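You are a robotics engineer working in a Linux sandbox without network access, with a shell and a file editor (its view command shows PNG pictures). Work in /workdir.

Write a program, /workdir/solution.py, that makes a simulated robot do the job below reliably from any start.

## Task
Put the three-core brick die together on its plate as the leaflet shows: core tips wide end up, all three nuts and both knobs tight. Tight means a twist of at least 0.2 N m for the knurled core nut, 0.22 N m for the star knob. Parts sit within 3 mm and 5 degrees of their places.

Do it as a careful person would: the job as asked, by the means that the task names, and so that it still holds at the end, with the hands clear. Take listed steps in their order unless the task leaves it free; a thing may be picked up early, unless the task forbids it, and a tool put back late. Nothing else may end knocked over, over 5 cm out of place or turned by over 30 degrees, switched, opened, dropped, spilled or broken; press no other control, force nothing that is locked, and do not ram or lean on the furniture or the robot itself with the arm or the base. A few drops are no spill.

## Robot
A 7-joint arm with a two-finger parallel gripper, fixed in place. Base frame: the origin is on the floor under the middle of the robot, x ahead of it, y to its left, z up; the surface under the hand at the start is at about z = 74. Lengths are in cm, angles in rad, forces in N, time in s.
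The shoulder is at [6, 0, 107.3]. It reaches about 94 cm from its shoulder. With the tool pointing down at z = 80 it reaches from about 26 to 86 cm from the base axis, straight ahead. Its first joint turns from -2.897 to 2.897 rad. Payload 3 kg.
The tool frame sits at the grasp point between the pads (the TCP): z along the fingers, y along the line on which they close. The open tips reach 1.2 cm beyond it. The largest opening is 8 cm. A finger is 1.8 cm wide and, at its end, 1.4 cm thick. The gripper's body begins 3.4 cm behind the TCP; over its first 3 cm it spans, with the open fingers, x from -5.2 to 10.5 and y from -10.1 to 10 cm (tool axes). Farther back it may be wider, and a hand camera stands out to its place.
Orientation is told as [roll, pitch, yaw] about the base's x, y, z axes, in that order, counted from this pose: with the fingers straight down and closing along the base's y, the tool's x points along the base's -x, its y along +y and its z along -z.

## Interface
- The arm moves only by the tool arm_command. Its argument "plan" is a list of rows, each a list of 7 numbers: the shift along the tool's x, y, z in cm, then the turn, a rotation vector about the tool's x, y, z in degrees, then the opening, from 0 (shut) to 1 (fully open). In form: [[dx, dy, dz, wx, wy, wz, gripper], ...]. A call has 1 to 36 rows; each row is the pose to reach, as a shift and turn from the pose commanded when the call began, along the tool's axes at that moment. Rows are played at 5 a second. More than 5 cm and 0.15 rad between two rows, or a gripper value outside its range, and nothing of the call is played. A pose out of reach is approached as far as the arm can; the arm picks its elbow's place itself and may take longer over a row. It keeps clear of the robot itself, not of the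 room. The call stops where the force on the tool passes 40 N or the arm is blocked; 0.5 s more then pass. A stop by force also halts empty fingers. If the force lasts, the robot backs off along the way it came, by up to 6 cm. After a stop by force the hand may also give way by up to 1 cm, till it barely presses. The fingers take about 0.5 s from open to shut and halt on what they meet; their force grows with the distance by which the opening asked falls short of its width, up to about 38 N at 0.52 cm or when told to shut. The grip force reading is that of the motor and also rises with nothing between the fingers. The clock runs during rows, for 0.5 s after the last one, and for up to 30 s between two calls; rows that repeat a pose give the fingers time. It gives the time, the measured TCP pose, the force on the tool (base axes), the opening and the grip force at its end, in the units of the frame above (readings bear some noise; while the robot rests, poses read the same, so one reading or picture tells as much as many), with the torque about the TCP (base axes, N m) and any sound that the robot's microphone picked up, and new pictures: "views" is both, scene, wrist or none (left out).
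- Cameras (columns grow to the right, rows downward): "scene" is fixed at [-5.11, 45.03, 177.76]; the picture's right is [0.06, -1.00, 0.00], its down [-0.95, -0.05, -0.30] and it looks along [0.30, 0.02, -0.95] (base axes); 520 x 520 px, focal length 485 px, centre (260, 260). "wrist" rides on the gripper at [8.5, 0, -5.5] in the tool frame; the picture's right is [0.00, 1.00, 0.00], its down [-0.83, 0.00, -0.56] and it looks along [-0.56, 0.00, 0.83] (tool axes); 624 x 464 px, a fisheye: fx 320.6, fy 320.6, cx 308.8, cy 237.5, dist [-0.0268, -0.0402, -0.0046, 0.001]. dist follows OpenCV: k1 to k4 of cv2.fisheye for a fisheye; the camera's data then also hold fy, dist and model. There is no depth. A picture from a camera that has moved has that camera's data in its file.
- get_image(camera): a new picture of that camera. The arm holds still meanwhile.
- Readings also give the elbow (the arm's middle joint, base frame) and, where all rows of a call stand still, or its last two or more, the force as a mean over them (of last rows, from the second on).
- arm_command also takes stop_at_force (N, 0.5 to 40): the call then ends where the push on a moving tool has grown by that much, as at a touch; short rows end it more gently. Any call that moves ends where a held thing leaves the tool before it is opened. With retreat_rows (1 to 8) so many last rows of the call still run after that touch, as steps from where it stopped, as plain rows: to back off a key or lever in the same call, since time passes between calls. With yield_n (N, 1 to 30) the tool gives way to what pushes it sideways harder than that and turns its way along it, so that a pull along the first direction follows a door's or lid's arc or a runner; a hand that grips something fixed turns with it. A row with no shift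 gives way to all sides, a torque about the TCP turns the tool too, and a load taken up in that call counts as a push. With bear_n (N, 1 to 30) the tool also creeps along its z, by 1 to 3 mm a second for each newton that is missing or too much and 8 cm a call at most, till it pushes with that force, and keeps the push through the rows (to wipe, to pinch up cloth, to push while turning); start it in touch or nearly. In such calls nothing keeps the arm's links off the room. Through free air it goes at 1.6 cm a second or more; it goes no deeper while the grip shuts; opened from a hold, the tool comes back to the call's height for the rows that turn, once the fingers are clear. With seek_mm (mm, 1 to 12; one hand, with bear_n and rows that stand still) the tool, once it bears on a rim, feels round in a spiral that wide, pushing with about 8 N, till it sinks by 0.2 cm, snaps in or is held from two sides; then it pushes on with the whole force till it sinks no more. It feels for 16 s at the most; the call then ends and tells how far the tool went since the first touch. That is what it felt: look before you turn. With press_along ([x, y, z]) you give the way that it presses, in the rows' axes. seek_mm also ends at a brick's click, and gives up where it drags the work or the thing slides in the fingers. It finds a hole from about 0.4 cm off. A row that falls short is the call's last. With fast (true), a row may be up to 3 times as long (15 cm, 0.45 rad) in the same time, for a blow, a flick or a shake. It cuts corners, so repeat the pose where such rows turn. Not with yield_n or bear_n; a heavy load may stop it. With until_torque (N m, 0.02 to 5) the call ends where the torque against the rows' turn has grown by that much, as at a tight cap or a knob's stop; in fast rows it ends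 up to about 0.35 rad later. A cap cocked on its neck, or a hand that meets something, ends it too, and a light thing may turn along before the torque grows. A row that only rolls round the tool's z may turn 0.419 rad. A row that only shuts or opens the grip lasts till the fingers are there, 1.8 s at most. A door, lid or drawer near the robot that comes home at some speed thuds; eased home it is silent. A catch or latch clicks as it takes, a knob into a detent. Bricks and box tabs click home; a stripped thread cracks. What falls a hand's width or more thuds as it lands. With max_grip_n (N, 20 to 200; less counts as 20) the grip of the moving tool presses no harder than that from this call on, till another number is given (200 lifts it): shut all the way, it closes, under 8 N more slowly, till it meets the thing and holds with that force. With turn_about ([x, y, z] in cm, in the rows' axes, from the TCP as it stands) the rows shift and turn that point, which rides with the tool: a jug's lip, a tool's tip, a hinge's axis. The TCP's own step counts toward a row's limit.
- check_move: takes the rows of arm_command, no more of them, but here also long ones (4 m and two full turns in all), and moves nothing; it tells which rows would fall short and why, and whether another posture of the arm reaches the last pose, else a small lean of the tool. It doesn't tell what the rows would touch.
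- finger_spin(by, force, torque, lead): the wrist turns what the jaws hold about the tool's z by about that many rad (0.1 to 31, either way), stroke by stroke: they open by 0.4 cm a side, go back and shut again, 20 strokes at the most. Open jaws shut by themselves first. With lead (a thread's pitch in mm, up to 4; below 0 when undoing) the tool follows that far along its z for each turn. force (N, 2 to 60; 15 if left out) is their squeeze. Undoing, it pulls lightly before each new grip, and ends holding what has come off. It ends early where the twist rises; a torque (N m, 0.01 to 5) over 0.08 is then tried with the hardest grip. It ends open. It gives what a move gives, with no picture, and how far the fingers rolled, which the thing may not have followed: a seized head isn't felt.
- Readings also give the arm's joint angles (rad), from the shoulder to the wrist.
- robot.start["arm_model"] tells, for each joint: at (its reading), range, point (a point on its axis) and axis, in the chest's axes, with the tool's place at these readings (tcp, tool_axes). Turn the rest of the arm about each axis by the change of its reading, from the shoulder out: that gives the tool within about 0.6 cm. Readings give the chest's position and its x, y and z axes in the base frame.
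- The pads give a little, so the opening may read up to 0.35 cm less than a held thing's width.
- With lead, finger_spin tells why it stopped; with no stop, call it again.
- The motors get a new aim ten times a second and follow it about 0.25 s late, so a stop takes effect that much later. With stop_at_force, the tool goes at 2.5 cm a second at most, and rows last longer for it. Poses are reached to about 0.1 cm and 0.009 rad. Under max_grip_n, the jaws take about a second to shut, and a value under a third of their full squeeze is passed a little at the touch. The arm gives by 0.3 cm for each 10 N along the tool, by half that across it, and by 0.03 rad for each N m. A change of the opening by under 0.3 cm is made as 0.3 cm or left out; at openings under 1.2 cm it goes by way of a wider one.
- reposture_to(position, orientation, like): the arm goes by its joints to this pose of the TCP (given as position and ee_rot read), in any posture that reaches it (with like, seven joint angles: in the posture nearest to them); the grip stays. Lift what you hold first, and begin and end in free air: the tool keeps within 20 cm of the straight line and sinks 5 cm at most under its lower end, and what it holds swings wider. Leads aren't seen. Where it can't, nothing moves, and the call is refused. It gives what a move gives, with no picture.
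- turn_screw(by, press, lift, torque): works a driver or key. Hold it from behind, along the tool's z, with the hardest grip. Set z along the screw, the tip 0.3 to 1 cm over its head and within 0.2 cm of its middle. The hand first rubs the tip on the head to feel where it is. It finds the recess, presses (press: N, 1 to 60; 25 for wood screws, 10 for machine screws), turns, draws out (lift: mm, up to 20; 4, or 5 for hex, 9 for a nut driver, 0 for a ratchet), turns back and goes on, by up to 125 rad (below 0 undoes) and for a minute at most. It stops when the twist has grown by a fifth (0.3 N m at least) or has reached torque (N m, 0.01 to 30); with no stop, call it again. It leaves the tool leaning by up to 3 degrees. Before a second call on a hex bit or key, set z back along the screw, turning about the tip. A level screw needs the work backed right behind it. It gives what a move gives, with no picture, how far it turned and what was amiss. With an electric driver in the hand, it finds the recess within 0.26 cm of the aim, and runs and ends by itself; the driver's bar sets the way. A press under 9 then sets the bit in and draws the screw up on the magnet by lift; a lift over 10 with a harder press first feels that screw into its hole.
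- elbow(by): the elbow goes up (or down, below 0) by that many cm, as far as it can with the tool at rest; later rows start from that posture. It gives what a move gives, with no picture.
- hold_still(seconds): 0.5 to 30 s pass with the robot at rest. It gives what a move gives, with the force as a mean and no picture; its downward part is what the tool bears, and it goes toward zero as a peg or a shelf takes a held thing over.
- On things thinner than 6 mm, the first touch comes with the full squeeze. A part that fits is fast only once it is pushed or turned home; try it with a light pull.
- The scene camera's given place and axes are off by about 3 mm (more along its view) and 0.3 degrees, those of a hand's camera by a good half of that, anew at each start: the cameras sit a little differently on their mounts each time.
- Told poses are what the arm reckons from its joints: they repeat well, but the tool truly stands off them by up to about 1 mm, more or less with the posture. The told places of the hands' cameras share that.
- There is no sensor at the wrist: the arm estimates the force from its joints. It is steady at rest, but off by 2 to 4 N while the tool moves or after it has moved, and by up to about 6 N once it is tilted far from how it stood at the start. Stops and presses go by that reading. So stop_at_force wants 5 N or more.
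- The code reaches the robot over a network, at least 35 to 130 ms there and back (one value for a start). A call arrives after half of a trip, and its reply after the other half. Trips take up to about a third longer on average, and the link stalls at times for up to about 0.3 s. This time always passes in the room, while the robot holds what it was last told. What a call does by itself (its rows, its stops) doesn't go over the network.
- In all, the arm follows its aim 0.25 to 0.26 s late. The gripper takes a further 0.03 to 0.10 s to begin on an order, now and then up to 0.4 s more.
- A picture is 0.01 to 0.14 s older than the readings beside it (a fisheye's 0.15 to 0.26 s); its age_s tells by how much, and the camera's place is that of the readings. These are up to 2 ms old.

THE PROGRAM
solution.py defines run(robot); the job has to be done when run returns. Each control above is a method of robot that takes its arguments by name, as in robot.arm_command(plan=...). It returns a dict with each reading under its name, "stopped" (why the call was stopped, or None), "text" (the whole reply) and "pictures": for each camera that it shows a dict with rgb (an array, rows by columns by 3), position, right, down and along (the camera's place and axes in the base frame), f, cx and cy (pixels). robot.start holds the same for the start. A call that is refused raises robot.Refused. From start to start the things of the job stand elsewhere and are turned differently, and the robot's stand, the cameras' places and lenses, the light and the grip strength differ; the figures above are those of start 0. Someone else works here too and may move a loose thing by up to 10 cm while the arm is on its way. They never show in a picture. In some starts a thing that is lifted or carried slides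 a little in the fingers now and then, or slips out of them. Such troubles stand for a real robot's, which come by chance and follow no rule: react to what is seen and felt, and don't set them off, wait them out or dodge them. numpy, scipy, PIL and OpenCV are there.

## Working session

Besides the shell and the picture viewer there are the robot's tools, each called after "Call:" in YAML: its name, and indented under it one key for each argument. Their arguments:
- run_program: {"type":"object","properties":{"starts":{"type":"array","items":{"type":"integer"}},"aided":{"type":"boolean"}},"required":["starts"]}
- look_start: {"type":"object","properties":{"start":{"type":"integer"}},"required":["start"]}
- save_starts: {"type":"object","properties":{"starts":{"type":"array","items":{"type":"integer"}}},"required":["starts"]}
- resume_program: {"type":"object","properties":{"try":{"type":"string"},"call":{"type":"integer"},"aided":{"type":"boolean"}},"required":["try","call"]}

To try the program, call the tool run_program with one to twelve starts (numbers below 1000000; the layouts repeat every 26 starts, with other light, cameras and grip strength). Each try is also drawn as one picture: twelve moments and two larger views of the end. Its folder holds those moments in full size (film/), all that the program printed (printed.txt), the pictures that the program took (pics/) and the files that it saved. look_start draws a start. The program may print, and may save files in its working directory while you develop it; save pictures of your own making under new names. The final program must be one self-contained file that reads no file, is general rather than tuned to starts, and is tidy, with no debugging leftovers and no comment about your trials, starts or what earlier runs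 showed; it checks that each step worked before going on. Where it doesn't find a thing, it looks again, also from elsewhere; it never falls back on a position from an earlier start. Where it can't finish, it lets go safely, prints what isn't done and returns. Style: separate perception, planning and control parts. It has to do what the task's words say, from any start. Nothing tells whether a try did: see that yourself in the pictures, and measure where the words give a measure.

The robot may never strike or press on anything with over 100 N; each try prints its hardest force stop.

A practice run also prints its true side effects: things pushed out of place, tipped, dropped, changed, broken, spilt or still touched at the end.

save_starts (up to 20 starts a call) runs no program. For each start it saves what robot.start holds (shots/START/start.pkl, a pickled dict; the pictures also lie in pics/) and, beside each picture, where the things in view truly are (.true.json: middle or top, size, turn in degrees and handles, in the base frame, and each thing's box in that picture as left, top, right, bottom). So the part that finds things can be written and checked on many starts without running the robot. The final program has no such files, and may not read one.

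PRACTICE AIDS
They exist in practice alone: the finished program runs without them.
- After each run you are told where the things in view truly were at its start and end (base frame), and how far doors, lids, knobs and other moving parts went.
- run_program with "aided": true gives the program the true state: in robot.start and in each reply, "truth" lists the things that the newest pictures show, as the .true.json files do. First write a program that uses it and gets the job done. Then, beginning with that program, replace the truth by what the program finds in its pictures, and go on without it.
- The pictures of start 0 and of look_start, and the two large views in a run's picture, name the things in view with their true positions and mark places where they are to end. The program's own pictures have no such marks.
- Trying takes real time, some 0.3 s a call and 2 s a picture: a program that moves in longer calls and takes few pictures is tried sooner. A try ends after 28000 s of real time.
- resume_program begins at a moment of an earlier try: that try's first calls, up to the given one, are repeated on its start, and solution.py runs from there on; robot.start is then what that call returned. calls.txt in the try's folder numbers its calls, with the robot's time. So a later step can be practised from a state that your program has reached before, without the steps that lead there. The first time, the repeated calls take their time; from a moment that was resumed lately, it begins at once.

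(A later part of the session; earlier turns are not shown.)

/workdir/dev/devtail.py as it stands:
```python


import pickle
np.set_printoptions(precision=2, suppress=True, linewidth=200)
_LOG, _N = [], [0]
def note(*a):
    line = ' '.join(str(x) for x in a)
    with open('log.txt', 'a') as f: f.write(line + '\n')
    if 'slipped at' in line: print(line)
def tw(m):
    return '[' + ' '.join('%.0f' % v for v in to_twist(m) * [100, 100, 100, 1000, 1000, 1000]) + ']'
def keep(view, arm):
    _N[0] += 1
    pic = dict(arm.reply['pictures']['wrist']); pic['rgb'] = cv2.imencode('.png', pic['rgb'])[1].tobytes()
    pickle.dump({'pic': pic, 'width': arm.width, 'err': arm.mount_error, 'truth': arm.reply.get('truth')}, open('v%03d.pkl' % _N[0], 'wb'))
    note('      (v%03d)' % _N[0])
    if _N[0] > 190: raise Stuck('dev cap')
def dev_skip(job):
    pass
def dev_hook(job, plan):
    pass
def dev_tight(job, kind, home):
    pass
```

View /workdir/tmp/a.png

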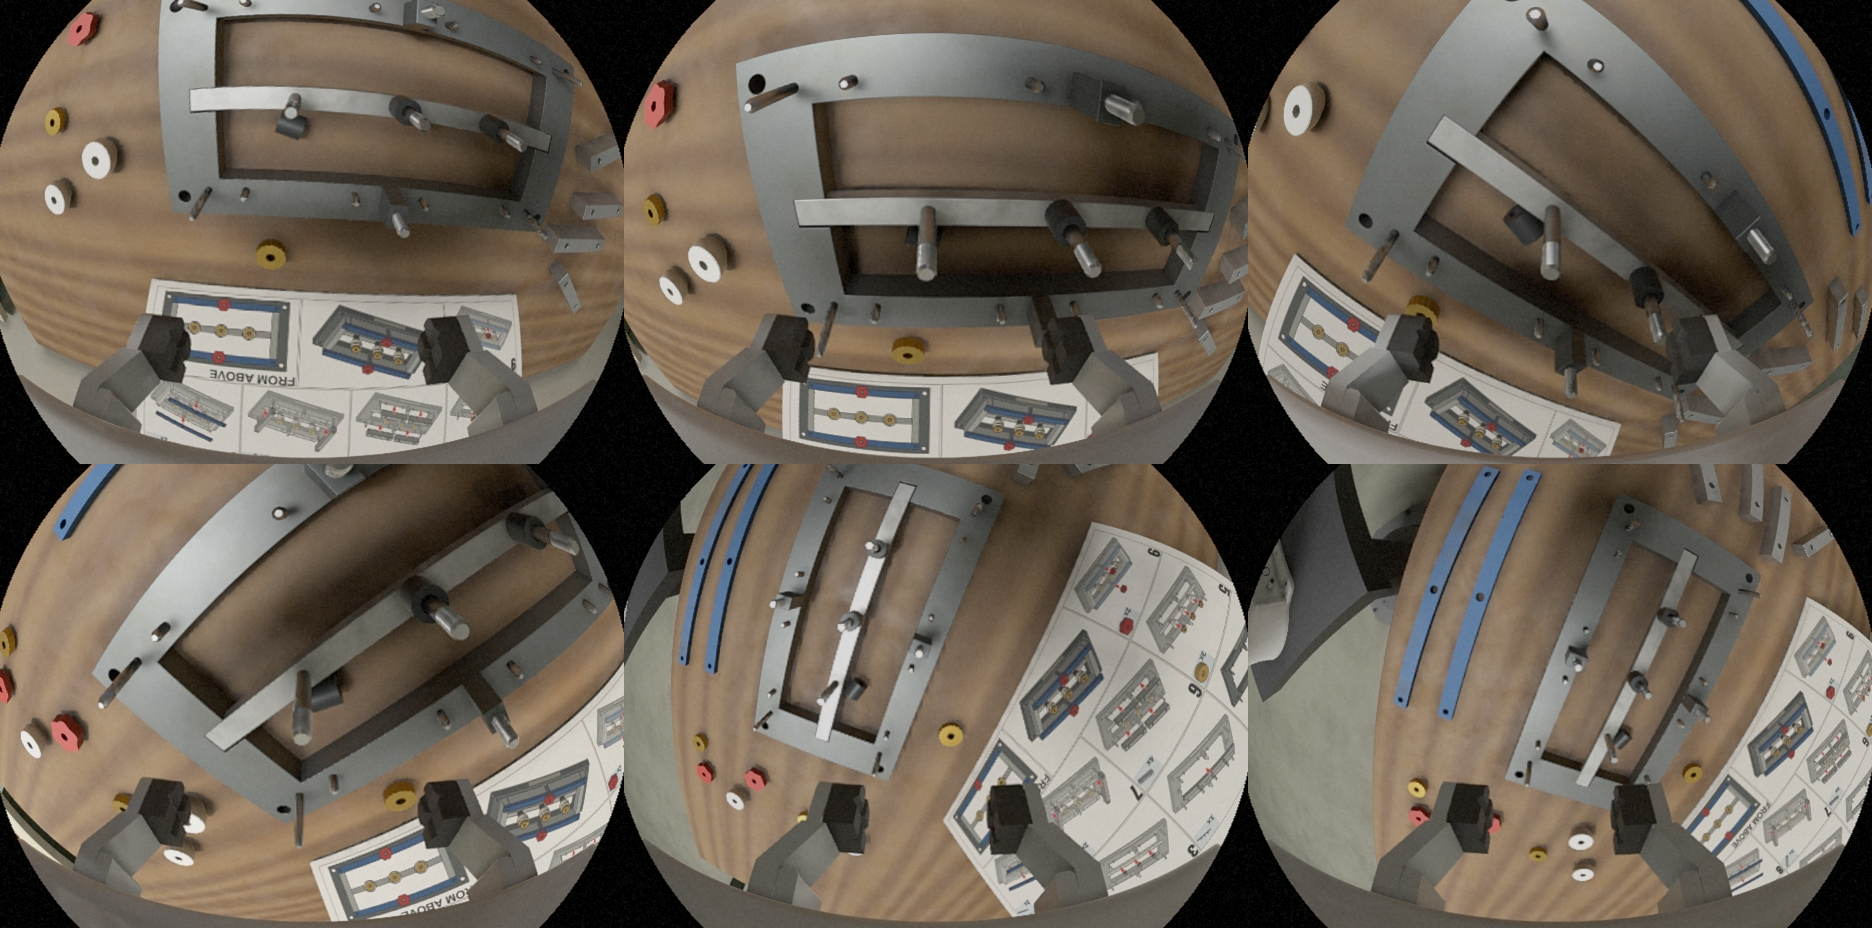

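```bash
cd /workdir; ls; ls src dev; wc -l src/*; cat build.sh; cat src/10_head* src/50_arm*
```

```text
build.sh
dev
pics
runs
shots
solution.py
src
start0
tmp
dev:
base.py
cam.py
dbg.py
devtail.py
dims.py
exp1.py
exp2.py
exp3.py
exp3b.py
exp4.py
lg.sh
sheet.py
t1.py
t2.py
t3.py
t4.py
t5.py
t6.py
t7.py
t_col.py
t_detect.py
t_leaf.py
t_nut.py
t_plan.py
t_plan2.py
t_stat.py
t_surv.py
t_surv2.py
tri.py
x10.py
x11.py
x12.py
x5.py
x6.py
x7.py
x8.py
x9.py
x_probe.py

src:
10_head.py
20_shapes.py
25_kit.py
30_vision.py
35_search.py
40_bench.py
45_plan.py
50_arm.py
60_job.py
  100 src/10_head.py
  224 src/20_shapes.py
   81 src/25_kit.py
  214 src/30_vision.py
  315 src/35_search.py
  117 src/40_bench.py
  302 src/45_plan.py
  137 src/50_arm.py
  393 src/60_job.py
 1883 total
#!/bin/bash
# build.sh dev [extra files] | final
cd /workdir
if [ "$1" = final ]; then cat src/[0-9]*.py | grep -v '#dev$' > solution.py
else shift; cat src/[0-9]*.py dev/devtail.py "$@" > solution.py; fi
python -c "import solution"
"""Assembles the three-core brick die in the order of its leaflet.

Perception fits edge models of the plate and the parts to the pictures, planning
chooses parts, grips and paths, and control moves the arm and checks each step.
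Lengths are in cm, angles in rad, forces in N; a pose is a 4 x 4 matrix.
"""
import math
from contextlib import suppress
from dataclasses import dataclass
from functools import lru_cache
from itertools import product

import cv2
import numpy as np
from scipy.spatial.transform import Rotation

# =============================================================================
# Poses
# =============================================================================

TOOL_DOWN = np.diag([-1.0, 1.0, -1.0])


def pose(position=(0, 0, 0), rotation=None):
    matrix = np.eye(4)
    matrix[:3, 3] = position
    if rotation is not None:
        matrix[:3, :3] = rotation
    return matrix


def turn(vector):
    return Rotation.from_rotvec(vector).as_matrix()


def flat_pose(x, y, z, yaw=0.0):
    return pose((x, y, z), turn((0, 0, yaw)))


def hand_pose(position, yaw, lean=0.0, roll=0.0):
    """The tool pointing down, its camera looking along yaw, its fingers leaning towards the camera."""
    return pose(position, turn((0, 0, yaw)) @ turn((roll, 0, 0)) @ turn((0, lean, 0)) @ TOOL_DOWN)


def from_twist(twist):
    return pose(twist[:3], turn(twist[3:]))


def to_twist(matrix):
    return np.r_[matrix[:3, 3], Rotation.from_matrix(matrix[:3, :3]).as_rotvec()]


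def inverse(matrix):
    rotation = matrix[:3, :3].T
    return pose(-rotation @ matrix[:3, 3], rotation)


def apply(matrix, points):
    return np.asarray(points, float) @ matrix[:3, :3].T + matrix[:3, 3]


def shifted(matrix, shift):
    return pose(shift) @ matrix


def raised(matrix, height):
    return shifted(matrix, (0, 0, height))


def azimuth(vector):
    return math.atan2(vector[1], vector[0])


def yaw_of(matrix):
    return azimuth(matrix[:3, 0])


def hand_angles(tool):
    """The yaw, lean and roll of a tool pose, as hand_pose takes them."""
    yaw, roll, lean = Rotation.from_matrix(tool[:3, :3] @ TOOL_DOWN).as_euler("ZXY")
    return np.array([yaw, lean, roll])


def heading(yaw):
    return np.array([math.cos(yaw), math.sin(yaw), 0.0])


def wrap(angle, period=2 * math.pi):
    return (angle + period / 2) % period - period / 2


def distance(first, second):
    """The distance between two places as seen from above."""
    return math.hypot(first[0] - second[0], first[1] - second[1])


def unit(vectors):
    return vectors / (np.linalg.norm(vectors, axis=-1, keepdims=True) + 1e-12)


# =============================================================================
# Control: the arm
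# =============================================================================

AIM_SLACK = np.array([0.06, 0.06, 0.06, 0.005, 0.005, 0.005])
ROWS_PER_CALL = 36
THREAD_PITCH_MM = 1.25
SEATED_TORQUE, FULL_TORQUE = 0.3, 0.45


class Setback(Exception):
    """A step went wrong in a way that a fresh look and another try may mend."""


class Slipped(Setback):
    """The part is no longer between the fingers."""


class Askew(Setback):
    """The part has to be put down and gripped afresh."""


class Stuck(Exception):
    """The job cannot go on."""


class Arm:
    """Moves the tool to poses in the base frame, and notices when a held part is lost."""

    def __init__(self, robot):
        self.robot = robot
        self.opening = FULL_OPENING
        self.held_width = None
        self.mount_error = np.zeros(6)
        self.read(robot.start)

    def read(self, reply, aim=None):
        """Takes in a reply; the commanded pose is taken to be aim, as far as the reading allows."""
        rotation = Rotation.from_euler("xyz", reply["ee_rot"]).as_matrix()
        self.tool = pose(reply["position"], rotation @ TOOL_DOWN)
        self.width = reply["gripper_width"]
        self.last_joint = reply["joint angles"][-1]
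        self.aim = self.tool
        if aim is not None and not reply["stopped"]:
            gap = to_twist(inverse(self.tool) @ aim)
            self.aim = self.tool @ from_twist(gap.clip(-AIM_SLACK, AIM_SLACK))
        self.reply = reply  #dev
        if reply["stopped"] and 'torque' not in reply["stopped"]: note('      stopped:', reply["stopped"][11:75], reply['position'], reply['ft_force'], self.width)  #dev
        if self.held_width and self.width < 0.5 * self.held_width:
            self.held_width = None
            raise Slipped("the part slipped out of the fingers")
        return reply

    @property
    def yaw(self):
        return hand_angles(self.tool)[0]

    @property
    def wrist_turn(self):
        return wrap(wrist_turn(self.tool) + self.last_joint) - self.last_joint

    def play(self, poses, **options):
        twists = [to_twist(inverse(self.aim) @ p) for p in poses]
        share = self.opening / FULL_OPENING
        plan = [[*t[:3].tolist(), *np.degrees(t[3:]).tolist(), float(share)] for t in twists]
        try:
            return self.read(self.robot.arm_command(plan=plan, **options), poses[-1])
        except self.robot.Refused as refusal:
            raise Setback(f"a move was refused ({refusal})") from refusal

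    def move(self, poses, step, **options):
        """Goes through the poses in straight lines; tells whether nothing stopped the arm."""
        rows, last = [], self.aim
        for goal in poses:
            twist = to_twist(inverse(last) @ goal)
            size = max(np.linalg.norm(twist[:3]) / step, np.linalg.norm(twist[3:]) / 0.145)
            count = max(1, math.ceil(size))
            rows += [last @ from_twist(twist * (k + 1) / count) for k in range(count)]
            last = goal
        while rows:
            turns = [np.linalg.norm(to_twist(inverse(self.aim) @ row)[3:]) for row in rows[:ROWS_PER_CALL]]
            count = next((k for k, angle in enumerate(turns) if angle > 2.9), len(turns))
            if self.play(rows[:count], **options)["stopped"]:
                self.play([self.aim] * 2)
                return False
            rows = rows[count:]
        return True

    def miss(self, goal):
        """How far the tool is from a pose, a turn counting by its sweep at 10 cm."""
        gap = to_twist(inverse(self.tool) @ goal)
        return max(np.linalg.norm(gap[:3]), 10 * np.linalg.norm(gap[3:]))

    def rise(self, height):
        return self.move([raised(self.aim, min(height, 1.0)), raised(self.aim, height)], 2.0)

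    def open(self, opening):
        self.held_width = None
        self.opening = min(opening, FULL_OPENING)
        self.play([self.aim] * 2)

    def shut(self):
        self.opening = 0.0
        self.play([self.aim] * 3)
        self.held_width = self.width

    def feel_in(self):
        """Presses the held part on and feels round until it sinks."""
        self.play([self.aim] * 3, bear_n=12, seek_mm=4)
        self.aim = self.tool

    def screw(self):
        """Screws on what is between the jaws for a while, and ends open; tells whether it has met its stop."""
        self.held_width = None
        reply = self.read(self.robot.finger_spin(by=31, force=40, torque=SEATED_TORQUE, lead=THREAD_PITCH_MM))
        self.opening = min(self.width, FULL_OPENING)
        note('      spin', reply['time'], reply['fingers rolled'], reply['strokes'], reply['position'], reply['ee_rot'], self.width, reply['stopped'])  #dev
        return "rose to the torque" in (reply["stopped"] or "")

    def twist(self, torque):
        """One slow stroke with the hardest grip, and back with open jaws; tells whether it met the torque."""
        opening = self.opening
        self.shut()
        start = self.aim
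        reply = self.play([start @ flat_pose(0, 0, 0, 0.05 * k) for k in range(1, 25)], until_torque=torque)
        note('      twist', torque, '%.2f' % wrap(hand_angles(start)[0] - self.yaw), reply['gripper_force'], bool(reply['stopped']))  #dev
        self.open(opening)
        self.move([start], 0.5)
        return "torque" in (reply["stopped"] or "")

    def look(self):
        reply = self.play([self.aim] * 2, views="wrist")
        view = View(reply["pictures"]["wrist"], self.width, self.mount_error)
        keep(view, self)  #dev
        return view
```

```bash
cd /workdir; cat src/60_job*
```

```text
# =============================================================================
# Control: the job
# =============================================================================

SURVEY_Z = 105.0
SURVEY_SPOTS = ((-26, -9), (26, -9), (0, -9), (30, 8), (-30, 8), (0, 8), (46, -6), (-46, -6))
SURVEY_YAWS = (0.0, 1.6, -1.2)
HOME_GAP = 0.16
TRIES = 8


class Job:
    """Finds the parts and mounts them one by one, checking each before the next."""

    def __init__(self, robot):
        self.robot = robot
        self.arm = Arm(robot)
        self.bench = None
        self.held = None
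        self.in_hand = None

    # Getting about and looking round

    def travel(self, goal):
        """Takes the hand, and what it holds, to a pose over whatever stands in the way."""
        arm, bench = self.arm, self.bench
        body, step = hand_points(max(arm.opening, arm.width)), 3.0
        if self.held:
            body, step = np.vstack([body, apply(self.in_hand, part_points(self.held))]), 1.2
        if bench:
            relief = Relief(bench.models(), 1.5, TABLE_Z + bench.tallest_loose() - 0.6)
        else:
            relief = Relief([], 0, SURVEY_Z - 3)
        unhindered = arm.move(plan_route(arm.aim, arm.wrist_turn, goal, body, relief, step), 1.3 * step)
        if not unhindered or arm.miss(goal) > 0.3 and not (arm.move([goal], step) and arm.miss(goal) < 0.4):
            if bench:
                bench.failures.append(goal)
            raise Setback("the arm did not get to its goal")

    def look_from(self, place, yaw, lean=0.0):
        """A view from near a place; from wherever the arm has got to, if it falls short."""
        try:
            self.travel(hand_pose(within_reach(place, 72), yaw, lean))
        except Slipped:
            raise
        except Setback as setback:
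            print(setback)
        return self.arm.look()

    def find_plate(self, guesses):
        """Looks for the plate at each guess, and then to both sides of the last."""
        sides = [SHOULDER + 55 * heading(bearing(guesses[-1]) + side) for side in (0.5, -0.5, 1, -1)]
        for guess in guesses + sides:
            away = bearing(guess)
            view = self.look_from(np.r_[(guess - 6 * heading(away))[:2], SURVEY_Z], away, 0.25)
            for plate in detect(view, [PLATE], guess, 25):
                note('plate', plate.score, plate.place)  #dev
                behind = plate.pose[:3, 1] @ heading(bearing(plate.place)) > 0
                return Thing(PLATE, plate.footing @ flat_pose(0, 0, 0, 0 if behind else math.pi))
        raise Stuck("the plate was not found")

    def survey(self):
        """Finds the plate and the leaflet, calibrates the wrist camera, and finds the parts."""
        scene = View(self.robot.start["pictures"]["scene"])
        middle = scene.on_level(scene.centre, TABLE_Z)
        plate = self.find_plate([thing.place for thing in detect(scene, [PLATE], middle, 35)] + [middle])
        away = yaw_of(plate.pose) + math.pi / 2
        view = self.look_from(apply(plate.pose, (0, 3, SURVEY_Z - TABLE_Z)), away, 0.2)
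        leaflet = detect_leaflet(view, plate) or Thing(LEAFLET, plate.pose @ flat_pose(0, 18, 0))
        self.bench = Bench(plate, leaflet)
        yaws = away + np.array([-1.3, -0.4, 0.6, 1.6])
        views = [self.look_from(plate.place + 3 * heading(yaw) + (0, 0, 16), yaw) for yaw in yaws]
        self.arm.mount_error, plate.pose = calibrate_mount(views, PLATE.shape, plate.pose)
        note('leaflet', tw(inverse(plate.pose) @ leaflet.pose), 'mount', self.arm.mount_error, 'plate', repr(to_twist(plate.pose).round(4).tolist()).replace(',', ''))  #dev
        self.search(SURVEY_SPOTS, 0.0, lambda: all(self.bench.sure_of(k) >= self.bench.wanted(k) for k in PARTS))

    def search(self, spots, yaw, done):
        """Looks over the table from above one spot after another, until done."""
        bench = self.bench
        yaw += yaw_of(bench.plate.pose) + math.pi / 2
        for spot in spots:
            if done():
                return
            above = apply(bench.plate.pose, (*spot, 26))
            bench.update(self.look_from(above, yaw, 0.2), above + 5 * heading(yaw), 27)
            note('  survey', spot, [len(bench.of_kind(k)) for k in PARTS])  #dev

    def search_for(self, kind, round_number):
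        """Looks for a missing part, which may have fallen over, from the nearest spots first."""
        bench = self.bench
        here = apply(inverse(bench.plate.pose), self.arm.tool[:3, 3])
        if round_number:
            bench.fallen.add(kind)
        spots = [tuple(here[:2])] + sorted(SURVEY_SPOTS, key=lambda spot: distance(spot, here))
        self.search(spots, SURVEY_YAWS[round_number % len(SURVEY_YAWS)], lambda: bench.sure_of(kind))

    def fit_plate(self, view, seat):
        """The plate as this view shows it, most true to the seat; follows it if it has been moved."""
        bench = self.bench
        shape, frame = bench.assembly(), bench.plate.pose @ seat.pose
        freedom = np.array([0.15, 0.15, 0.08, 0.002, 0.002, 0.004])
        fit = fit_pose([view], shape, bench.plate.pose, freedom, (), (5, 3, 2, 2), frame)
        note('      plate %.2f' % fit.support, fit.count, tw(inverse(frame) @ fit.pose @ seat.pose))  #dev
        if fit.support > 0.45:
            return fit.pose
        wide = fit_pose([view], shape, bench.plate.pose, freedom * (5, 5, 1, 1, 1, 8), (), (20, 12, 8, 5, 3, 2), frame)
        if wide.support > max(0.5, fit.support + 0.15):
            bench.plate = Thing(PLATE, wide.pose)
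            return wide.pose
        if fit.support > 0.3:
            return fit.pose
        bench.plate = self.find_plate([bench.plate.place])
        raise Setback("the plate is not where it was")

    # Taking a part and putting it down

    def choose(self, kind):
        """The best grip or push for a part of this kind; looks for one if none is known."""
        bench = self.bench
        for round_number in range(len(SURVEY_YAWS) + 1):
            self.search_for(kind, round_number)
            plan = plan_handling(bench, bench.candidates(), self.arm.yaw)
            if plan and bench.failures_like(plan.tool) <= round_number:
                return plan
            for thing in bench.of_kind(kind):
                thing.score = min(thing.score, SURE_SCORE)
        raise Stuck(f"no {kind.name} was found that can be gripped")

    def approach(self, kind):
        """Goes to look at a loose part from close by; gives the grip or push for it, and the view."""
        arm, bench, confirmed = self.arm, self.bench, None
        for _ in range(TRIES):
            plan = self.choose(kind)
            note('  ', type(plan).__name__, plan.thing.place, 'rest', kind.rests.index(plan.thing.rest), 'r %.0f' % distance(plan.thing.place, SHOULDER), 'turn %.2f' % wrist_turn(plan.tool), hand_angles(plan.tool)[1:], 'open', plan.opening, 'regrips', getattr(plan, 'regrips', 0), 'cost %.1f' % getattr(plan, 'cost', 0))  #dev
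            seen_before = plan.thing is confirmed
            arm.opening = plan.opening
            self.travel(raised(plan.tool, LOOK_HEIGHT))
            view = arm.look()
            bench.update(view, plan.thing.place, 13)
            confirmed = bench.nearest(kind, plan.thing.place, 1.5)
            note('      seen', confirmed and (round(float(confirmed.score), 2), kind.rests.index(confirmed.rest), confirmed.place - plan.thing.place))  #dev
            if confirmed is None or confirmed.score < DOUBTFUL_SCORE and not seen_before:
                bench.failures.append(plan.tool)
                continue
            plan = plan_handling(bench, [confirmed], arm.yaw)
            if plan and arm.miss(raised(plan.tool, LOOK_HEIGHT)) < 5:
                return plan, view
            if plan and seen_before:
                self.travel(raised(plan.tool, LOOK_HEIGHT))
                return plan, view
        raise Setback(f"the {kind.name} was not where it had been seen")

    def lower_fingers(self, plan):
        arm = self.arm
        arm.opening = plan.opening
        arm.move([raised(plan.tool, 5)] * 2, 1.5)
        if not arm.move([plan.tool], 0.5, stop_at_force=12) or arm.miss(plan.tool) > 0.5:
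            raise Setback(f"the fingers did not get down to the {plan.thing.kind.name}")

    def slide(self, push):
        arm = self.arm
        self.lower_fingers(push)
        arm.move([push.end], 0.5, stop_at_force=20)
        way = unit(push.end[:3, 3] - push.tool[:3, 3])
        push.thing.pose = shifted(push.thing.pose, (arm.tool[:3, 3] - push.tool[:3, 3] - 0.5 * way) * (1, 1, 0))
        arm.move([shifted(arm.aim, -0.4 * way)], 0.5)
        arm.rise(LOOK_HEIGHT)

    def take(self, grip, view):
        arm, bench, thing = self.arm, self.bench, grip.thing
        kind = thing.kind
        self.lower_fingers(grip)
        bench.loose.remove(thing)
        close, others = arm.look(), bench.models()
        freedom = np.array([0.3, 0.3, 0.1, 0, 0, 0.03 * bool(thing.rest.period)])
        fit = fit_pose([view, close], kind.shape, thing.pose, freedom, others, (4, 3, 2, 2), thing.footing)
        still = fit_pose([close], kind.shape, fit.pose, freedom / 10, others, (2,), thing.footing)
        note('      at part %.2f %.2f' % (fit.support, still.support), tw(inverse(thing.pose) @ fit.pose))  #dev
        if still.support < 0.3:
            raise Setback(f"the {kind.name} is not between the fingers")
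        arm.shut()
        note('      width', arm.width, grip.width)  #dev
        if not -0.45 < arm.width - grip.width < 0.3:
            arm.open(grip.opening)
            raise Setback(f"the fingers did not shut on the {kind.name}")
        self.held, self.in_hand = kind, settle_in_jaws(kind, inverse(close.tool) @ fit.pose)

    def let_go(self):
        self.held = None
        self.arm.open(self.arm.width + 1.4)

    def look_at_held(self):
        """Finds how the part sits in the jaws; gives the view, and whether the part was made out."""
        view = self.arm.look()
        fit = fit_in_hand(view, self.held, self.in_hand)
        self.in_hand = inverse(view.tool) @ fit.pose
        view.hand.append((self.held.shape, fit.pose))
        return view, fit.support > 0.3

    def put_aside(self):
        """Sets the held part down on a free place within easy reach, as upright as the hand can."""
        arm, bench, kind, hover = self.arm, self.bench, self.held, None
        for _ in range(4):
            plan = plan_putting_down(bench, kind, self.in_hand, arm.tool)
            if plan is None:
                raise Stuck(f"there is no free place for the {kind.name}")
            put, thing = plan
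            note('   aside', thing.place, 'rest', kind.rests.index(thing.rest), 'turn %.2f' % wrist_turn(put), hand_angles(put)[1:], plan_landing(kind, self.in_hand))  #dev
            arrived, hover = hover is not None and arm.miss(raised(put, 3)) < 3, raised(put, 3)
            if arrived:
                break
            self.travel(hover)
            bench.update(self.look_at_held()[0], thing.place, 12)
        arm.move([raised(put, 1.5)] * 2, 0.5)
        arm.move([raised(put, -0.1)], 0.3, stop_at_force=10)
        note('      put %.2f' % (arm.tool - put)[2, 3])  #dev
        self.let_go()
        bench.loose.append(thing)
        if thing.rest is not kind.upright:
            bench.fallen.add(kind)
        arm.rise(LOOK_HEIGHT)

    def fetch(self, kind):
        """Gets a part of this kind into a grip for mounting, by way of better places if need be."""
        for _ in range(TRIES):
            plan, view = self.approach(kind)
            self.bench.failures.append(plan.tool)
            if isinstance(plan, Push):
                self.slide(plan)
                continue
            self.take(plan, view)
            self.bench.failures.pop()
            dev_hook(self, plan)  #dev
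            if not plan.regrips:
                return
            self.put_aside()
        raise Setback(f"the {kind.name} could not be gripped upright")

    # Mounting

    def offset(self, home):
        """Where the held part is, counted from the pose home."""
        return (inverse(home) @ self.arm.tool @ self.in_hand)[:3, 3]

    def aim_at(self, seat):
        """Looks at the held part and the plate; gives the plate's pose and the part's on its seat."""
        view, made_out = self.look_at_held()
        pitch = math.acos(min(1.0, -self.in_hand[2, 2]))
        if not made_out or pitch > (0.05 if seat.thread else 0.1):
            raise Askew(f"the {seat.kind.name} sits askew in the fingers")
        plate = self.fit_plate(view, seat)
        return plate, turned_like(plate @ seat.pose, seat.kind, view.tool @ self.in_hand)

    def press_home(self, seat, plate, home):
        """Lowers the held part over its guides, feeling for them where it is held up."""
        arm, poses = self.arm, way_in(seat, plate, home, self.in_hand)
        arm.move([poses[0]] * 2, 0.5)
        arm.move(poses[1:], 0.3, stop_at_force=14)
        gaps = [math.inf, self.offset(home)[2] - seat.thread]
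        note('      down %.2f' % gaps[-1], arm.reply['ft_force'], self.offset(home))  #dev
        while HOME_GAP < gaps[-1] < gaps[-2] - 0.1:
            arm.feel_in()
            gaps.append(self.offset(home)[2] - seat.thread)
            note('      felt %.2f' % gaps[-1], arm.reply['ft_force'], self.offset(home))  #dev
        return gaps[-1] <= HOME_GAP

    def insert(self, seat):
        """Brings the held part down on its seat, or on to its thread; gives the seat's pose."""
        arm, bench = self.arm, self.bench
        for tries_left in (3, 2, 1, 0):
            offset = self.offset(bench.plate.pose @ seat.pose)
            if math.hypot(*offset[:2]) < 0.8 and offset[2] < seat.guide + 0.3:
                _, home = self.aim_at(seat)
                if self.offset(home)[2] - seat.thread <= HOME_GAP and math.hypot(*self.offset(home)[:2]) < 0.3:
                    return home
                arm.move([raised(arm.aim, seat.guide + HEADROOM - offset[2])], 0.5)
            if tries_left:
                home = bench.plate.pose @ plan_mounting(bench, seat, self.in_hand, arm.yaw)
                self.travel(raised(way_in(seat, bench.plate.pose, home, self.in_hand)[0], HEADROOM - 0.4))
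                plate, home = self.aim_at(seat)
                if self.press_home(seat, plate, home):
                    return home
        raise Askew(f"the {seat.kind.name} did not go on to its seat")

    def tighten(self, kind, home):
        """Screws the part home; tells whether it has twice been felt to take a torque."""
        arm = self.arm
        for _ in range(5):
            stopped = arm.screw()
            if arm.width < 0.8 * kind.size[0]:
                raise Slipped("the part is no longer between the fingers")
            self.held = None
            grip = hand_pose(apply(home, (0, 0, kind.grip_z + 0.3)), bearing(home[:3, 3]))
            arm.move([grip] * 2, 0.5, stop_at_force=12)
            if (stopped or arm.twist(SEATED_TORQUE)) and (arm.twist(FULL_TORQUE) or arm.twist(SEATED_TORQUE)):
                return True
        return False

    def find_on_seat(self, seat):
        """The part that is on a seat or its guides, and whether it is down; looks from two sides."""
        arm, bench, kind = self.arm, self.bench, seat.kind
        above = apply(bench.plate.pose @ seat.pose, (0, 0, kind.grip_z + LOOK_HEIGHT))
        yaw, caught = yaw_of(bench.plate.pose) + math.pi / 2, None
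        for swing in (None, 0.7, -0.7):
            if swing or distance(arm.tool[:3, 3], above) > 4:
                self.travel(hand_pose(above, yaw + (swing or 0)))
            view = arm.look()
            plate = self.fit_plate(view, seat)
            fit = fit_on_seat(view, kind, plate @ seat.pose, seat.guide, [(bench.assembly(), plate)])
            off = to_twist(inverse(plate @ seat.pose) @ fit.pose)
            note('      sits %.2f' % fit.support, fit.count, tw(from_twist(off)))  #dev
            if fit.support > 0.5 and np.abs(off[:3]).max() < 0.2:
                return Thing(kind, fit.pose, fit.support), True
            if fit.support > 0.6:
                caught = Thing(kind, fit.pose, 1.0)
        return caught, False

    def look_for_lost(self, seat):
        """Looks for a part that has left the fingers: on the table around, and on its seat."""
        arm, bench, place = self.arm, self.bench, self.arm.tool[:3, 3]
        note('   slipped at', arm.reply['time'], place, 'plate frame', apply(inverse(bench.plate.pose), place))  #dev
        self.held = None
        bench.fallen.add(seat.kind)
        arm.rise(max(2.0, TABLE_Z + 16 - place[2]))
        arm.open(FULL_OPENING)
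        yaw = bearing(place)
        bench.update(self.look_from(np.r_[(place + 3 * heading(yaw))[:2], TABLE_Z + 18], yaw), place, 20)
        if distance(place, apply(bench.plate.pose, seat.pose[:3, 3])) < 5:
            bench.loose += filter(None, self.find_on_seat(seat)[:1])

    def try_to_mount(self, seat, setback):
        """One try at a step, after mending what the last setback left behind."""
        arm, bench, kind = self.arm, self.bench, seat.kind
        if isinstance(setback, Slipped):
            self.look_for_lost(seat)
        elif isinstance(setback, Askew):
            self.put_aside()
        elif setback and not self.held:
            arm.rise(LOOK_HEIGHT)
            bench.update(arm.look(), arm.tool[:3, 3], 13)
        if not self.held:
            self.fetch(kind)
        home = self.insert(seat)
        if seat.thread:
            fast = self.tighten(kind, home)
        else:
            fast = True
            self.let_go()
        arm.rise(LOOK_HEIGHT)
        part, down = self.find_on_seat(seat)
        if part is None:
            raise Slipped("the part is not on its seat")
        if not (down and fast):
            bench.loose.append(part)
            raise Setback(f"the {kind.name} is not {'tight' if down else 'down on its seat'}")

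    def mount(self, seat):
        last_setback = None
        for _ in range(TRIES):
            try:
                self.try_to_mount(seat, last_setback)
                return self.bench.fill(seat)
            except Setback as setback:
                print(f"Trying again at the {seat.kind.name}: {setback}.")
                note('SETBACK', setback)  #dev
                last_setback = setback
        raise Stuck(f"the {seat.kind.name} could not be mounted")

    def work(self):
        self.survey()
        dev_skip(self)  #dev
        for seat in list(self.bench.open_seats):
            note(seat.kind.name, seat.pose[:2, 3], 't', self.arm.reply['time'])  #dev
            self.mount(seat)

    def withdraw(self):
        """Sets down whatever is still in the hand, and takes the hand clear."""
        if self.held and self.arm.held_width:
            with suppress(Setback, Stuck):
                self.put_aside()
        with suppress(Setback):
            self.arm.rise(8)


def run(robot):
    job = Job(robot)
    try:
        job.work()
        print("The die is assembled, with its nuts and knobs tight.")
    except (Stuck, Setback, robot.Refused) as trouble:
        seats = job.bench.open_seats if job.bench else leaflet_steps()
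        print(f"Stopped: {trouble}. Not mounted: {', '.join(seat.kind.name for seat in seats)}.")
    job.withdraw()
```

```bash
cd /workdir; cat src/45_plan*
```

```text
# =============================================================================
# Planning: reach, clearance, grips and routes
# =============================================================================

SHOULDER = np.array([6.0, 0.0, 107.3])
ARM_SPAN, WRIST_LENGTH, WRIST_OFFSET = 71.9, 20.7, 8.8
NEAREST_REACH = 24.0
WRIST_RANGE = (-1.75, 3.3)
FULL_OPENING = 8.0
HEADROOM = 1.2
LOOK_HEIGHT = 7.0
ROW_TURN = 0.13


def bearing(place):
    return azimuth(place - SHOULDER)


def wrist_turn(tool):
    """The hand's yaw counted from the arm's own direction."""
    middle = sum(WRIST_RANGE) / 2
    return middle + wrap(hand_angles(tool)[0] - bearing(tool[:3, 3]) - middle)


def spare_reach(tool):
    """By how much the arm could still stretch at this pose; negative where it is out of reach."""
    place, axis = tool[:3, 3], tool[:3, 2]
    radius, outward = distance(place, SHOULDER), axis @ heading(bearing(place))
    if not WRIST_RANGE[0] < wrist_turn(tool) < WRIST_RANGE[1] or outward > radius / 110:
        return -1.0
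    inward = SHOULDER - (place - WRIST_LENGTH * axis)
    wrist = inward - WRIST_OFFSET * unit(inward - (inward @ axis) * axis)
    return min(ARM_SPAN - np.linalg.norm(wrist), radius - NEAREST_REACH + 3)


def within_reach(place, farthest):
    """The nearest place that is neither too close to the arm's foot nor beyond farthest."""
    radius = np.clip(distance(place, SHOULDER), NEAREST_REACH + 4, farthest)
    return np.r_[(SHOULDER + radius * heading(bearing(place)))[:2], place[2]]


class Relief:
    """The height of whatever stands on the table, each thing grown sideways by a margin."""
    CELL, HALF = 0.2, 110.0

    def __init__(self, models, margin, floor=TABLE_Z):
        side = int(2 * self.HALF / self.CELL)
        self.heights = np.full((side, side), floor, np.float32)
        hulls = [apply(place, hull) for shape, place in models for hull in shape.hulls]
        for hull in sorted(hulls, key=lambda hull: hull[:, 2].max()):
            cv2.fillConvexPoly(self.heights, cv2.convexHull(self.cells(hull)), max(floor, hull[:, 2].max()))
        disc = cv2.getStructuringElement(cv2.MORPH_ELLIPSE, (2 * round(margin / self.CELL) + 1,) * 2)
        self.heights = cv2.dilate(self.heights, disc)

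    def cells(self, points):
        cells = np.round((points[:, :2] + self.HALF) / self.CELL)
        return cells.clip(0, len(self.heights) - 1).astype(np.int32)

    def clearance(self, points):
        columns, rows = self.cells(points).T
        return float((points[:, 2] - self.heights[rows, columns]).min())


HAND_BODY = np.vstack([block_surface(low, high, step) for low, high, step in (
    ((-1.9, -10.1, -5.4), (1.9, 10.1, -3.4), 0.7), ((-3.0, -10.4, -11), (3.0, 10.4, -5.4), 1.5),
    ((-5.3, -1.9, -9), (0, 1.9, -4.5), 0.7), ((0, -2, -9), (7.5, 2, -5.3), 0.7),
    ((7.5, -2, -9), (10.6, 2, -4.7), 0.7), ((-6, -6, -26), (6, 6, -11), 3.0))])


@lru_cache(maxsize=32)
def hand_points(opening):
    return np.vstack([HAND_BODY] + [block_surface(*block, 0.5) for block in finger_blocks(opening)])


LEANS = np.arange(-80, 126) / 100
UPS_IN_TOOL = np.c_[np.sin(LEANS), 0 * LEANS, -np.cos(LEANS)]
HAND_DEPTHS = -(hand_points(0) @ UPS_IN_TOOL.T).min(axis=0)


@dataclass
class Landing:
    """How to put a held part down: the hand's lean and height, and the regrips to get it upright."""
    lean: float
    height: float
    regrips: int
    cost: float


@dataclass
class Grip:
    """A way to take a part, which then has to be put down and taken again regrips times."""
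    thing: Thing
    tool: np.ndarray
    opening: float
    width: float
    regrips: int
    cost: float


@dataclass
class Push:
    """A way to slide a part over the table with the finger tips, from tool to end."""
    thing: Thing
    tool: np.ndarray
    opening: float
    end: np.ndarray


def settle_in_jaws(kind, in_hand):
    """How a part lies once the jaws have shut on it: square to the pads and midway between them."""
    across = np.abs(in_hand[1, :3]).argmax()
    if across < 2 and (kind.round or kind is BRIDGE):
        axis, keep = in_hand[:3, 2], (1, 0, 1)
    else:
        axis, keep = in_hand[:3, across], (0, 1, 0)
    normal = np.cross(axis, unit(axis * keep))
    settled = pose(rotation=turn(unit(normal) * math.asin(np.linalg.norm(normal)))) @ in_hand
    return shifted(settled, -apply(settled, kind.middle) * (0, 1, 0))


def plan_landing(kind, in_hand):
    """The lean of the hand that leaves a held part on the table as near to upright as may be."""
    depths = -(apply(in_hand, kind.corners) @ UPS_IN_TOOL.T).min(axis=0)
    drops = (HAND_DEPTHS + 0.15 - depths).clip(0)
    tilts = kind.angles_to_rests(UPS_IN_TOOL @ in_hand[:3, :3])
    unsafe = (tilts > [rest.settle for rest in kind.rests]) | (drops > 0.35)[:, None]
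    regrips = [rest.regrips for rest in kind.rests] + 4 * unsafe
    costs = 8 * tilts + (np.abs(LEANS) + 5 * drops)[:, None]
    i, j = np.unravel_index((costs + 20 * regrips).argmin(), costs.shape)
    return Landing(LEANS[i], depths[i] + drops[i], regrips[i, j], costs[i, j])


def jaw_lines(thing):
    """How the jaws can span a part: their direction, its width there, and the heights in it to grip at."""
    kind, rest, axes = thing.kind, thing.rest, thing.pose[:3, :3].T
    heights = (kind.grip_z,) if rest is kind.upright else kind.turn_z
    if kind is BRIDGE:
        return [(axes[0], ROD_WIDTH, heights)]
    if kind.round and not rest.lying:
        return [(heading(bearing(thing.place) + k * math.pi / 12), kind.size[0], heights) for k in range(12)]
    sideways = unit(np.cross(axes[2], (0, 0, 1))) if kind.round else axes[1]
    lines = [(sideways, kind.size[1], heights), (axes[2], kind.size[2], (kind.middle[2],))]
    return [line for line in lines if abs(line[0][2]) < (0.3 if kind.round else 0.72)]


def grip_poses(thing):
    """Tool poses that would grip the part: with its width, their awkwardness, and if it can be mounted so."""
    kind, upright, level = thing.kind, thing.rest is thing.kind.upright, thing.pose[2, 2] > 0.999
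    leans = (0, 0.15, -0.15, 0.3, -0.3, 0.45, 0.6) if upright else np.arange(-5, 13) / 10
    slides = (0,) if kind.round or kind is BRIDGE else (0, 2.5, -2.5, 4.5, -4.5)
    rolls = (0, 0.2, -0.2, 0.35, -0.35, 0.45, -0.45) if upright and kind in (SHORT_LINER, LONG_LINER) else (0,)
    for across, width, heights in jaw_lines(thing):
        for side, z, lean, roll, slide in product((-1, 1), heights, leans, rolls, slides):
            yaw = azimuth(across) + side * math.pi / 2
            tool = hand_pose(apply(thing.pose, (slide, 0, z)), yaw, lean, roll)
            direct = level and not lean and not roll and abs(slide) <= (0 if kind is CLAMP else 2.5)
            yield tool, width, 3 * abs(lean) + 8 * abs(roll) + 0.5 * abs(slide), direct


def plan_grips(bench, thing, hand_yaw, without=None):
    """The grips on a part that the arm can reach and that touch nothing else, best first."""
    kind, others = thing.kind, bench.models(without=without or thing)
    snug, roomy = (Relief(others, margin, floor=0) for margin in (0.25, 0.9))
    itself = Relief([thing.model], 0.25, floor=0)
    highest_lift = 0.45 if thing.rest is kind.upright else 0.9
    grips = []
    for tool, width, cost, direct in grip_poses(thing):
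        spare = spare_reach(tool)
        lift = max(0.0, TABLE_Z + 0.2 - apply(tool, hand_points(width + 2.2))[:, 2].min())
        tool = raised(tool, lift)
        if spare < 0.3 or lift > highest_lift or itself.clearance(apply(tool, HAND_BODY)) < 0.3:
            continue
        gap = next((gap for gap in (2.2, 1.0) if snug.clearance(apply(tool, hand_points(width + gap))) > 0.3), 0)
        if not gap:
            continue
        landing = None if direct else plan_landing(kind, settle_in_jaws(kind, inverse(tool) @ thing.pose))
        regrips = 0 if direct else 1 + landing.regrips
        sight = np.linspace(thing.place, apply(raised(tool, LOOK_HEIGHT), CAMERA_MOUNT[:3, 3]), 40)
        cost += 0 if direct else 6 * regrips - 3 + landing.cost + lift + 8 * (regrips > thing.rest.regrips)
        cost += 1.0 * (roomy.clearance(apply(tool, hand_points(width + gap))) < 0.6) + 0.5 * (gap < 2)
        cost += 1.5 * (snug.clearance(sight) < 0) + max(0, 1.5 - spare) + 3 * bench.failures_like(tool)
        cost += 0.15 * abs(wrist_turn(tool)) + 0.4 * abs(wrap(hand_angles(tool)[0] - hand_yaw))
        if regrips <= thing.rest.regrips + 1:
            grips.append(Grip(thing, tool, width + gap, width, regrips, cost))
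    return sorted(grips, key=lambda grip: grip.cost)


def is_handy(bench, thing, without=None):
    """Whether a part can be gripped where it lies, with no regrip just to get it somewhere else."""
    return any(grip.regrips <= thing.rest.regrips for grip in plan_grips(bench, thing, 0, without))


def plan_push(bench, thing):
    """The shortest push that brings a cramped part to where it is handy, or at least can be gripped."""
    kind, size = thing.kind, thing.rest.size
    relief = Relief(bench.models(without=thing), 0.25, floor=0)
    part = apply(thing.pose, part_points(kind))
    sides, second_best = 12 if kind.round else 4, None
    for length, side, back, lean in product((3, 6, 10), range(sides), (0, math.pi), (0, 0.2, -0.2)):
        yaw = yaw_of(thing.footing) + 2 * math.pi * side / sides
        broadside = not kind.round and side % 2
        opening = 6.0 if broadside else 0.4 * size[0] * kind.round
        behind = (size[1] if broadside else max(size[:2])) / 2 + 1.4
        place = thing.footing[:3, 3] - behind * heading(yaw) + (0, 0, 1.5 + abs(lean))
        start = hand_pose(place, yaw + back, lean)
        shifts = np.linspace(0, length + 0.5, 2 * length)[:, None] * heading(yaw)
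        end, pushed = shifted(start, shifts[-1]), Thing(kind, shifted(thing.pose, length * heading(yaw)))
        if min(spare_reach(start), spare_reach(end)) < 0.3 or bench.failures_like(start):
            continue
        hand = apply(start, hand_points(opening))
        if bench.on_open_table(pushed) and all(relief.clearance(hand + shift) > 0.3 for shift in shifts) \
                and all(relief.clearance(part + shift) > -0.1 for shift in shifts[1:]):
            grips = plan_grips(bench, pushed, 0, without=thing)
            if any(grip.regrips <= thing.rest.regrips for grip in grips):
                return Push(thing, start, opening, end)
            second_best = second_best or (Push(thing, start, opening, end) if grips else None)
    return second_best


def plan_handling(bench, things, hand_yaw):
    """The best grip on any of these parts, or a push where that serves better; None if there is neither."""
    def cost(grip):
        doubt = 8 * max(0, 0.7 - grip.thing.score) + 8 * (grip.thing.score < DOUBTFUL_SCORE)
        return grip.cost + doubt + 0.02 * distance(grip.thing.place, SHOULDER)

    grip = min((grip for thing in things for grip in plan_grips(bench, thing, hand_yaw)), key=cost, default=None)
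    if grip is None or grip.regrips and grip.thing.kind is CLAMP:
        return next(filter(None, (plan_push(bench, thing) for thing in things)), grip)
    return grip


def plan_putting_down(bench, kind, in_hand, tool):
    """The nearest tool pose that leaves a held part handy on a free place, and the part as it will lie."""
    landing = plan_landing(kind, in_hand)
    relief = Relief(bench.models(), 1.4)
    hand, part = hand_points(kind.size[1] + 2), apply(in_hand, part_points(kind))
    turns = [wrist_turn(tool) if abs(landing.lean) < 0.3 else 0, 1.5, 0, -1.2, 2.8]
    steps = np.arange(-80, 81, 2.0)
    for step in sorted(product(steps, steps), key=lambda step: math.hypot(*step)):
        place = np.r_[tool[:2, 3] + step, TABLE_Z + landing.height]
        if not NEAREST_REACH + 8 < distance(place, SHOULDER) < 77:
            continue
        for turn_of_wrist in turns:
            put = hand_pose(place, bearing(place) + turn_of_wrist, landing.lean)
            if relief.clearance(apply(put, part)) < -0.05 or relief.clearance(apply(put, hand)) < 0:
                continue
            tilted = Thing(kind, put @ in_hand)
            thing = Thing(kind, tilted.footing @ tilted.rest.pose, 1.0)
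            if spare_reach(put) > 1.5 and not bench.failures_like(put) and bench.on_open_table(thing) \
                    and is_handy(bench, thing):
                return put, thing
    return None


def plan_mounting(bench, seat, in_hand, hand_yaw):
    """The seat's pose on the plate, turned so that the hand holds the part there with ease."""
    spins = np.arange(24) * math.pi / 12 if seat.kind.round else (0, math.pi)
    away = yaw_of(bench.plate.pose) + math.pi / 2

    def cost(place):
        tool = bench.plate.pose @ place @ inverse(in_hand)
        yaw = hand_angles(tool)[0]
        return 10 * (spare_reach(tool) < 0) + abs(wrap(yaw - away)) + 0.3 * abs(wrap(yaw - hand_yaw))

    return min((seat.pose @ flat_pose(0, 0, 0, spin) for spin in spins), key=cost)


def turned_like(home, kind, held):
    """A part's pose on its seat, turned as near to the held part's as its symmetry allows."""
    yaw = yaw_of(inverse(home) @ held)
    return home @ flat_pose(0, 0, 0, yaw if kind.round else yaw - wrap(yaw, math.pi))


def way_in(seat, plate, home, in_hand):
    """Tool poses from above a seat's guides down to a little past where the part stops."""
    offsets = [np.add(seat.dodge, (0, 0, seat.guide + 0.4)), (0, 0, seat.thread - (0.25 if seat.thread else 0.1))]
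    if any(seat.dodge):
        offsets[1:1] = [np.add(seat.dodge, (0, 0, POST_HEIGHT - 0.3)), (0, 0, DOWEL_HEIGHT + 0.3)]
    return [shifted(home, plate[:3, :3] @ offset) @ inverse(in_hand) for offset in offsets]


def plan_route(start, start_turn, goal, body, relief, step):
    """Tool poses that go up, across as low as the relief allows for the body's points, and down."""
    first, last = hand_angles(start), hand_angles(goal)
    first[0] = bearing(start[:3, 3]) + start_turn
    last[0] = bearing(goal[:3, 3]) + wrist_turn(goal)
    span, swing = np.linalg.norm(goal[:3, 3] - start[:3, 3]), np.linalg.norm(last - first)
    count = math.ceil(1.4 * max(span / step, swing / ROW_TURN, 0.5))
    shares = (1 - np.cos(np.linspace(0, math.pi, count + 1))) / 2
    poses = []
    for share in shares:
        place = start[:3, 3] + share * (goal[:3, 3] - start[:3, 3])
        place = within_reach(place, math.inf) if 0 < share < 1 else place
        poses.append(hand_pose(place, *(first + share * (last - first))))
    level = np.array([p[2, 3] for p in poses])
    needed = level + [HEADROOM - relief.clearance(apply(p, body)) for p in poses]
    needed = (needed - (span + 10 * swing) * np.abs(shares[:, None] - shares)).max(axis=1)
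    needed = np.minimum(np.maximum.accumulate(needed), np.maximum.accumulate(needed[::-1])[::-1])
    poses = [raised(p, lift) for p, lift in zip(poses, (needed - level).clip(0))]
    return [poses[0], *poses, poses[-1], goal]
```

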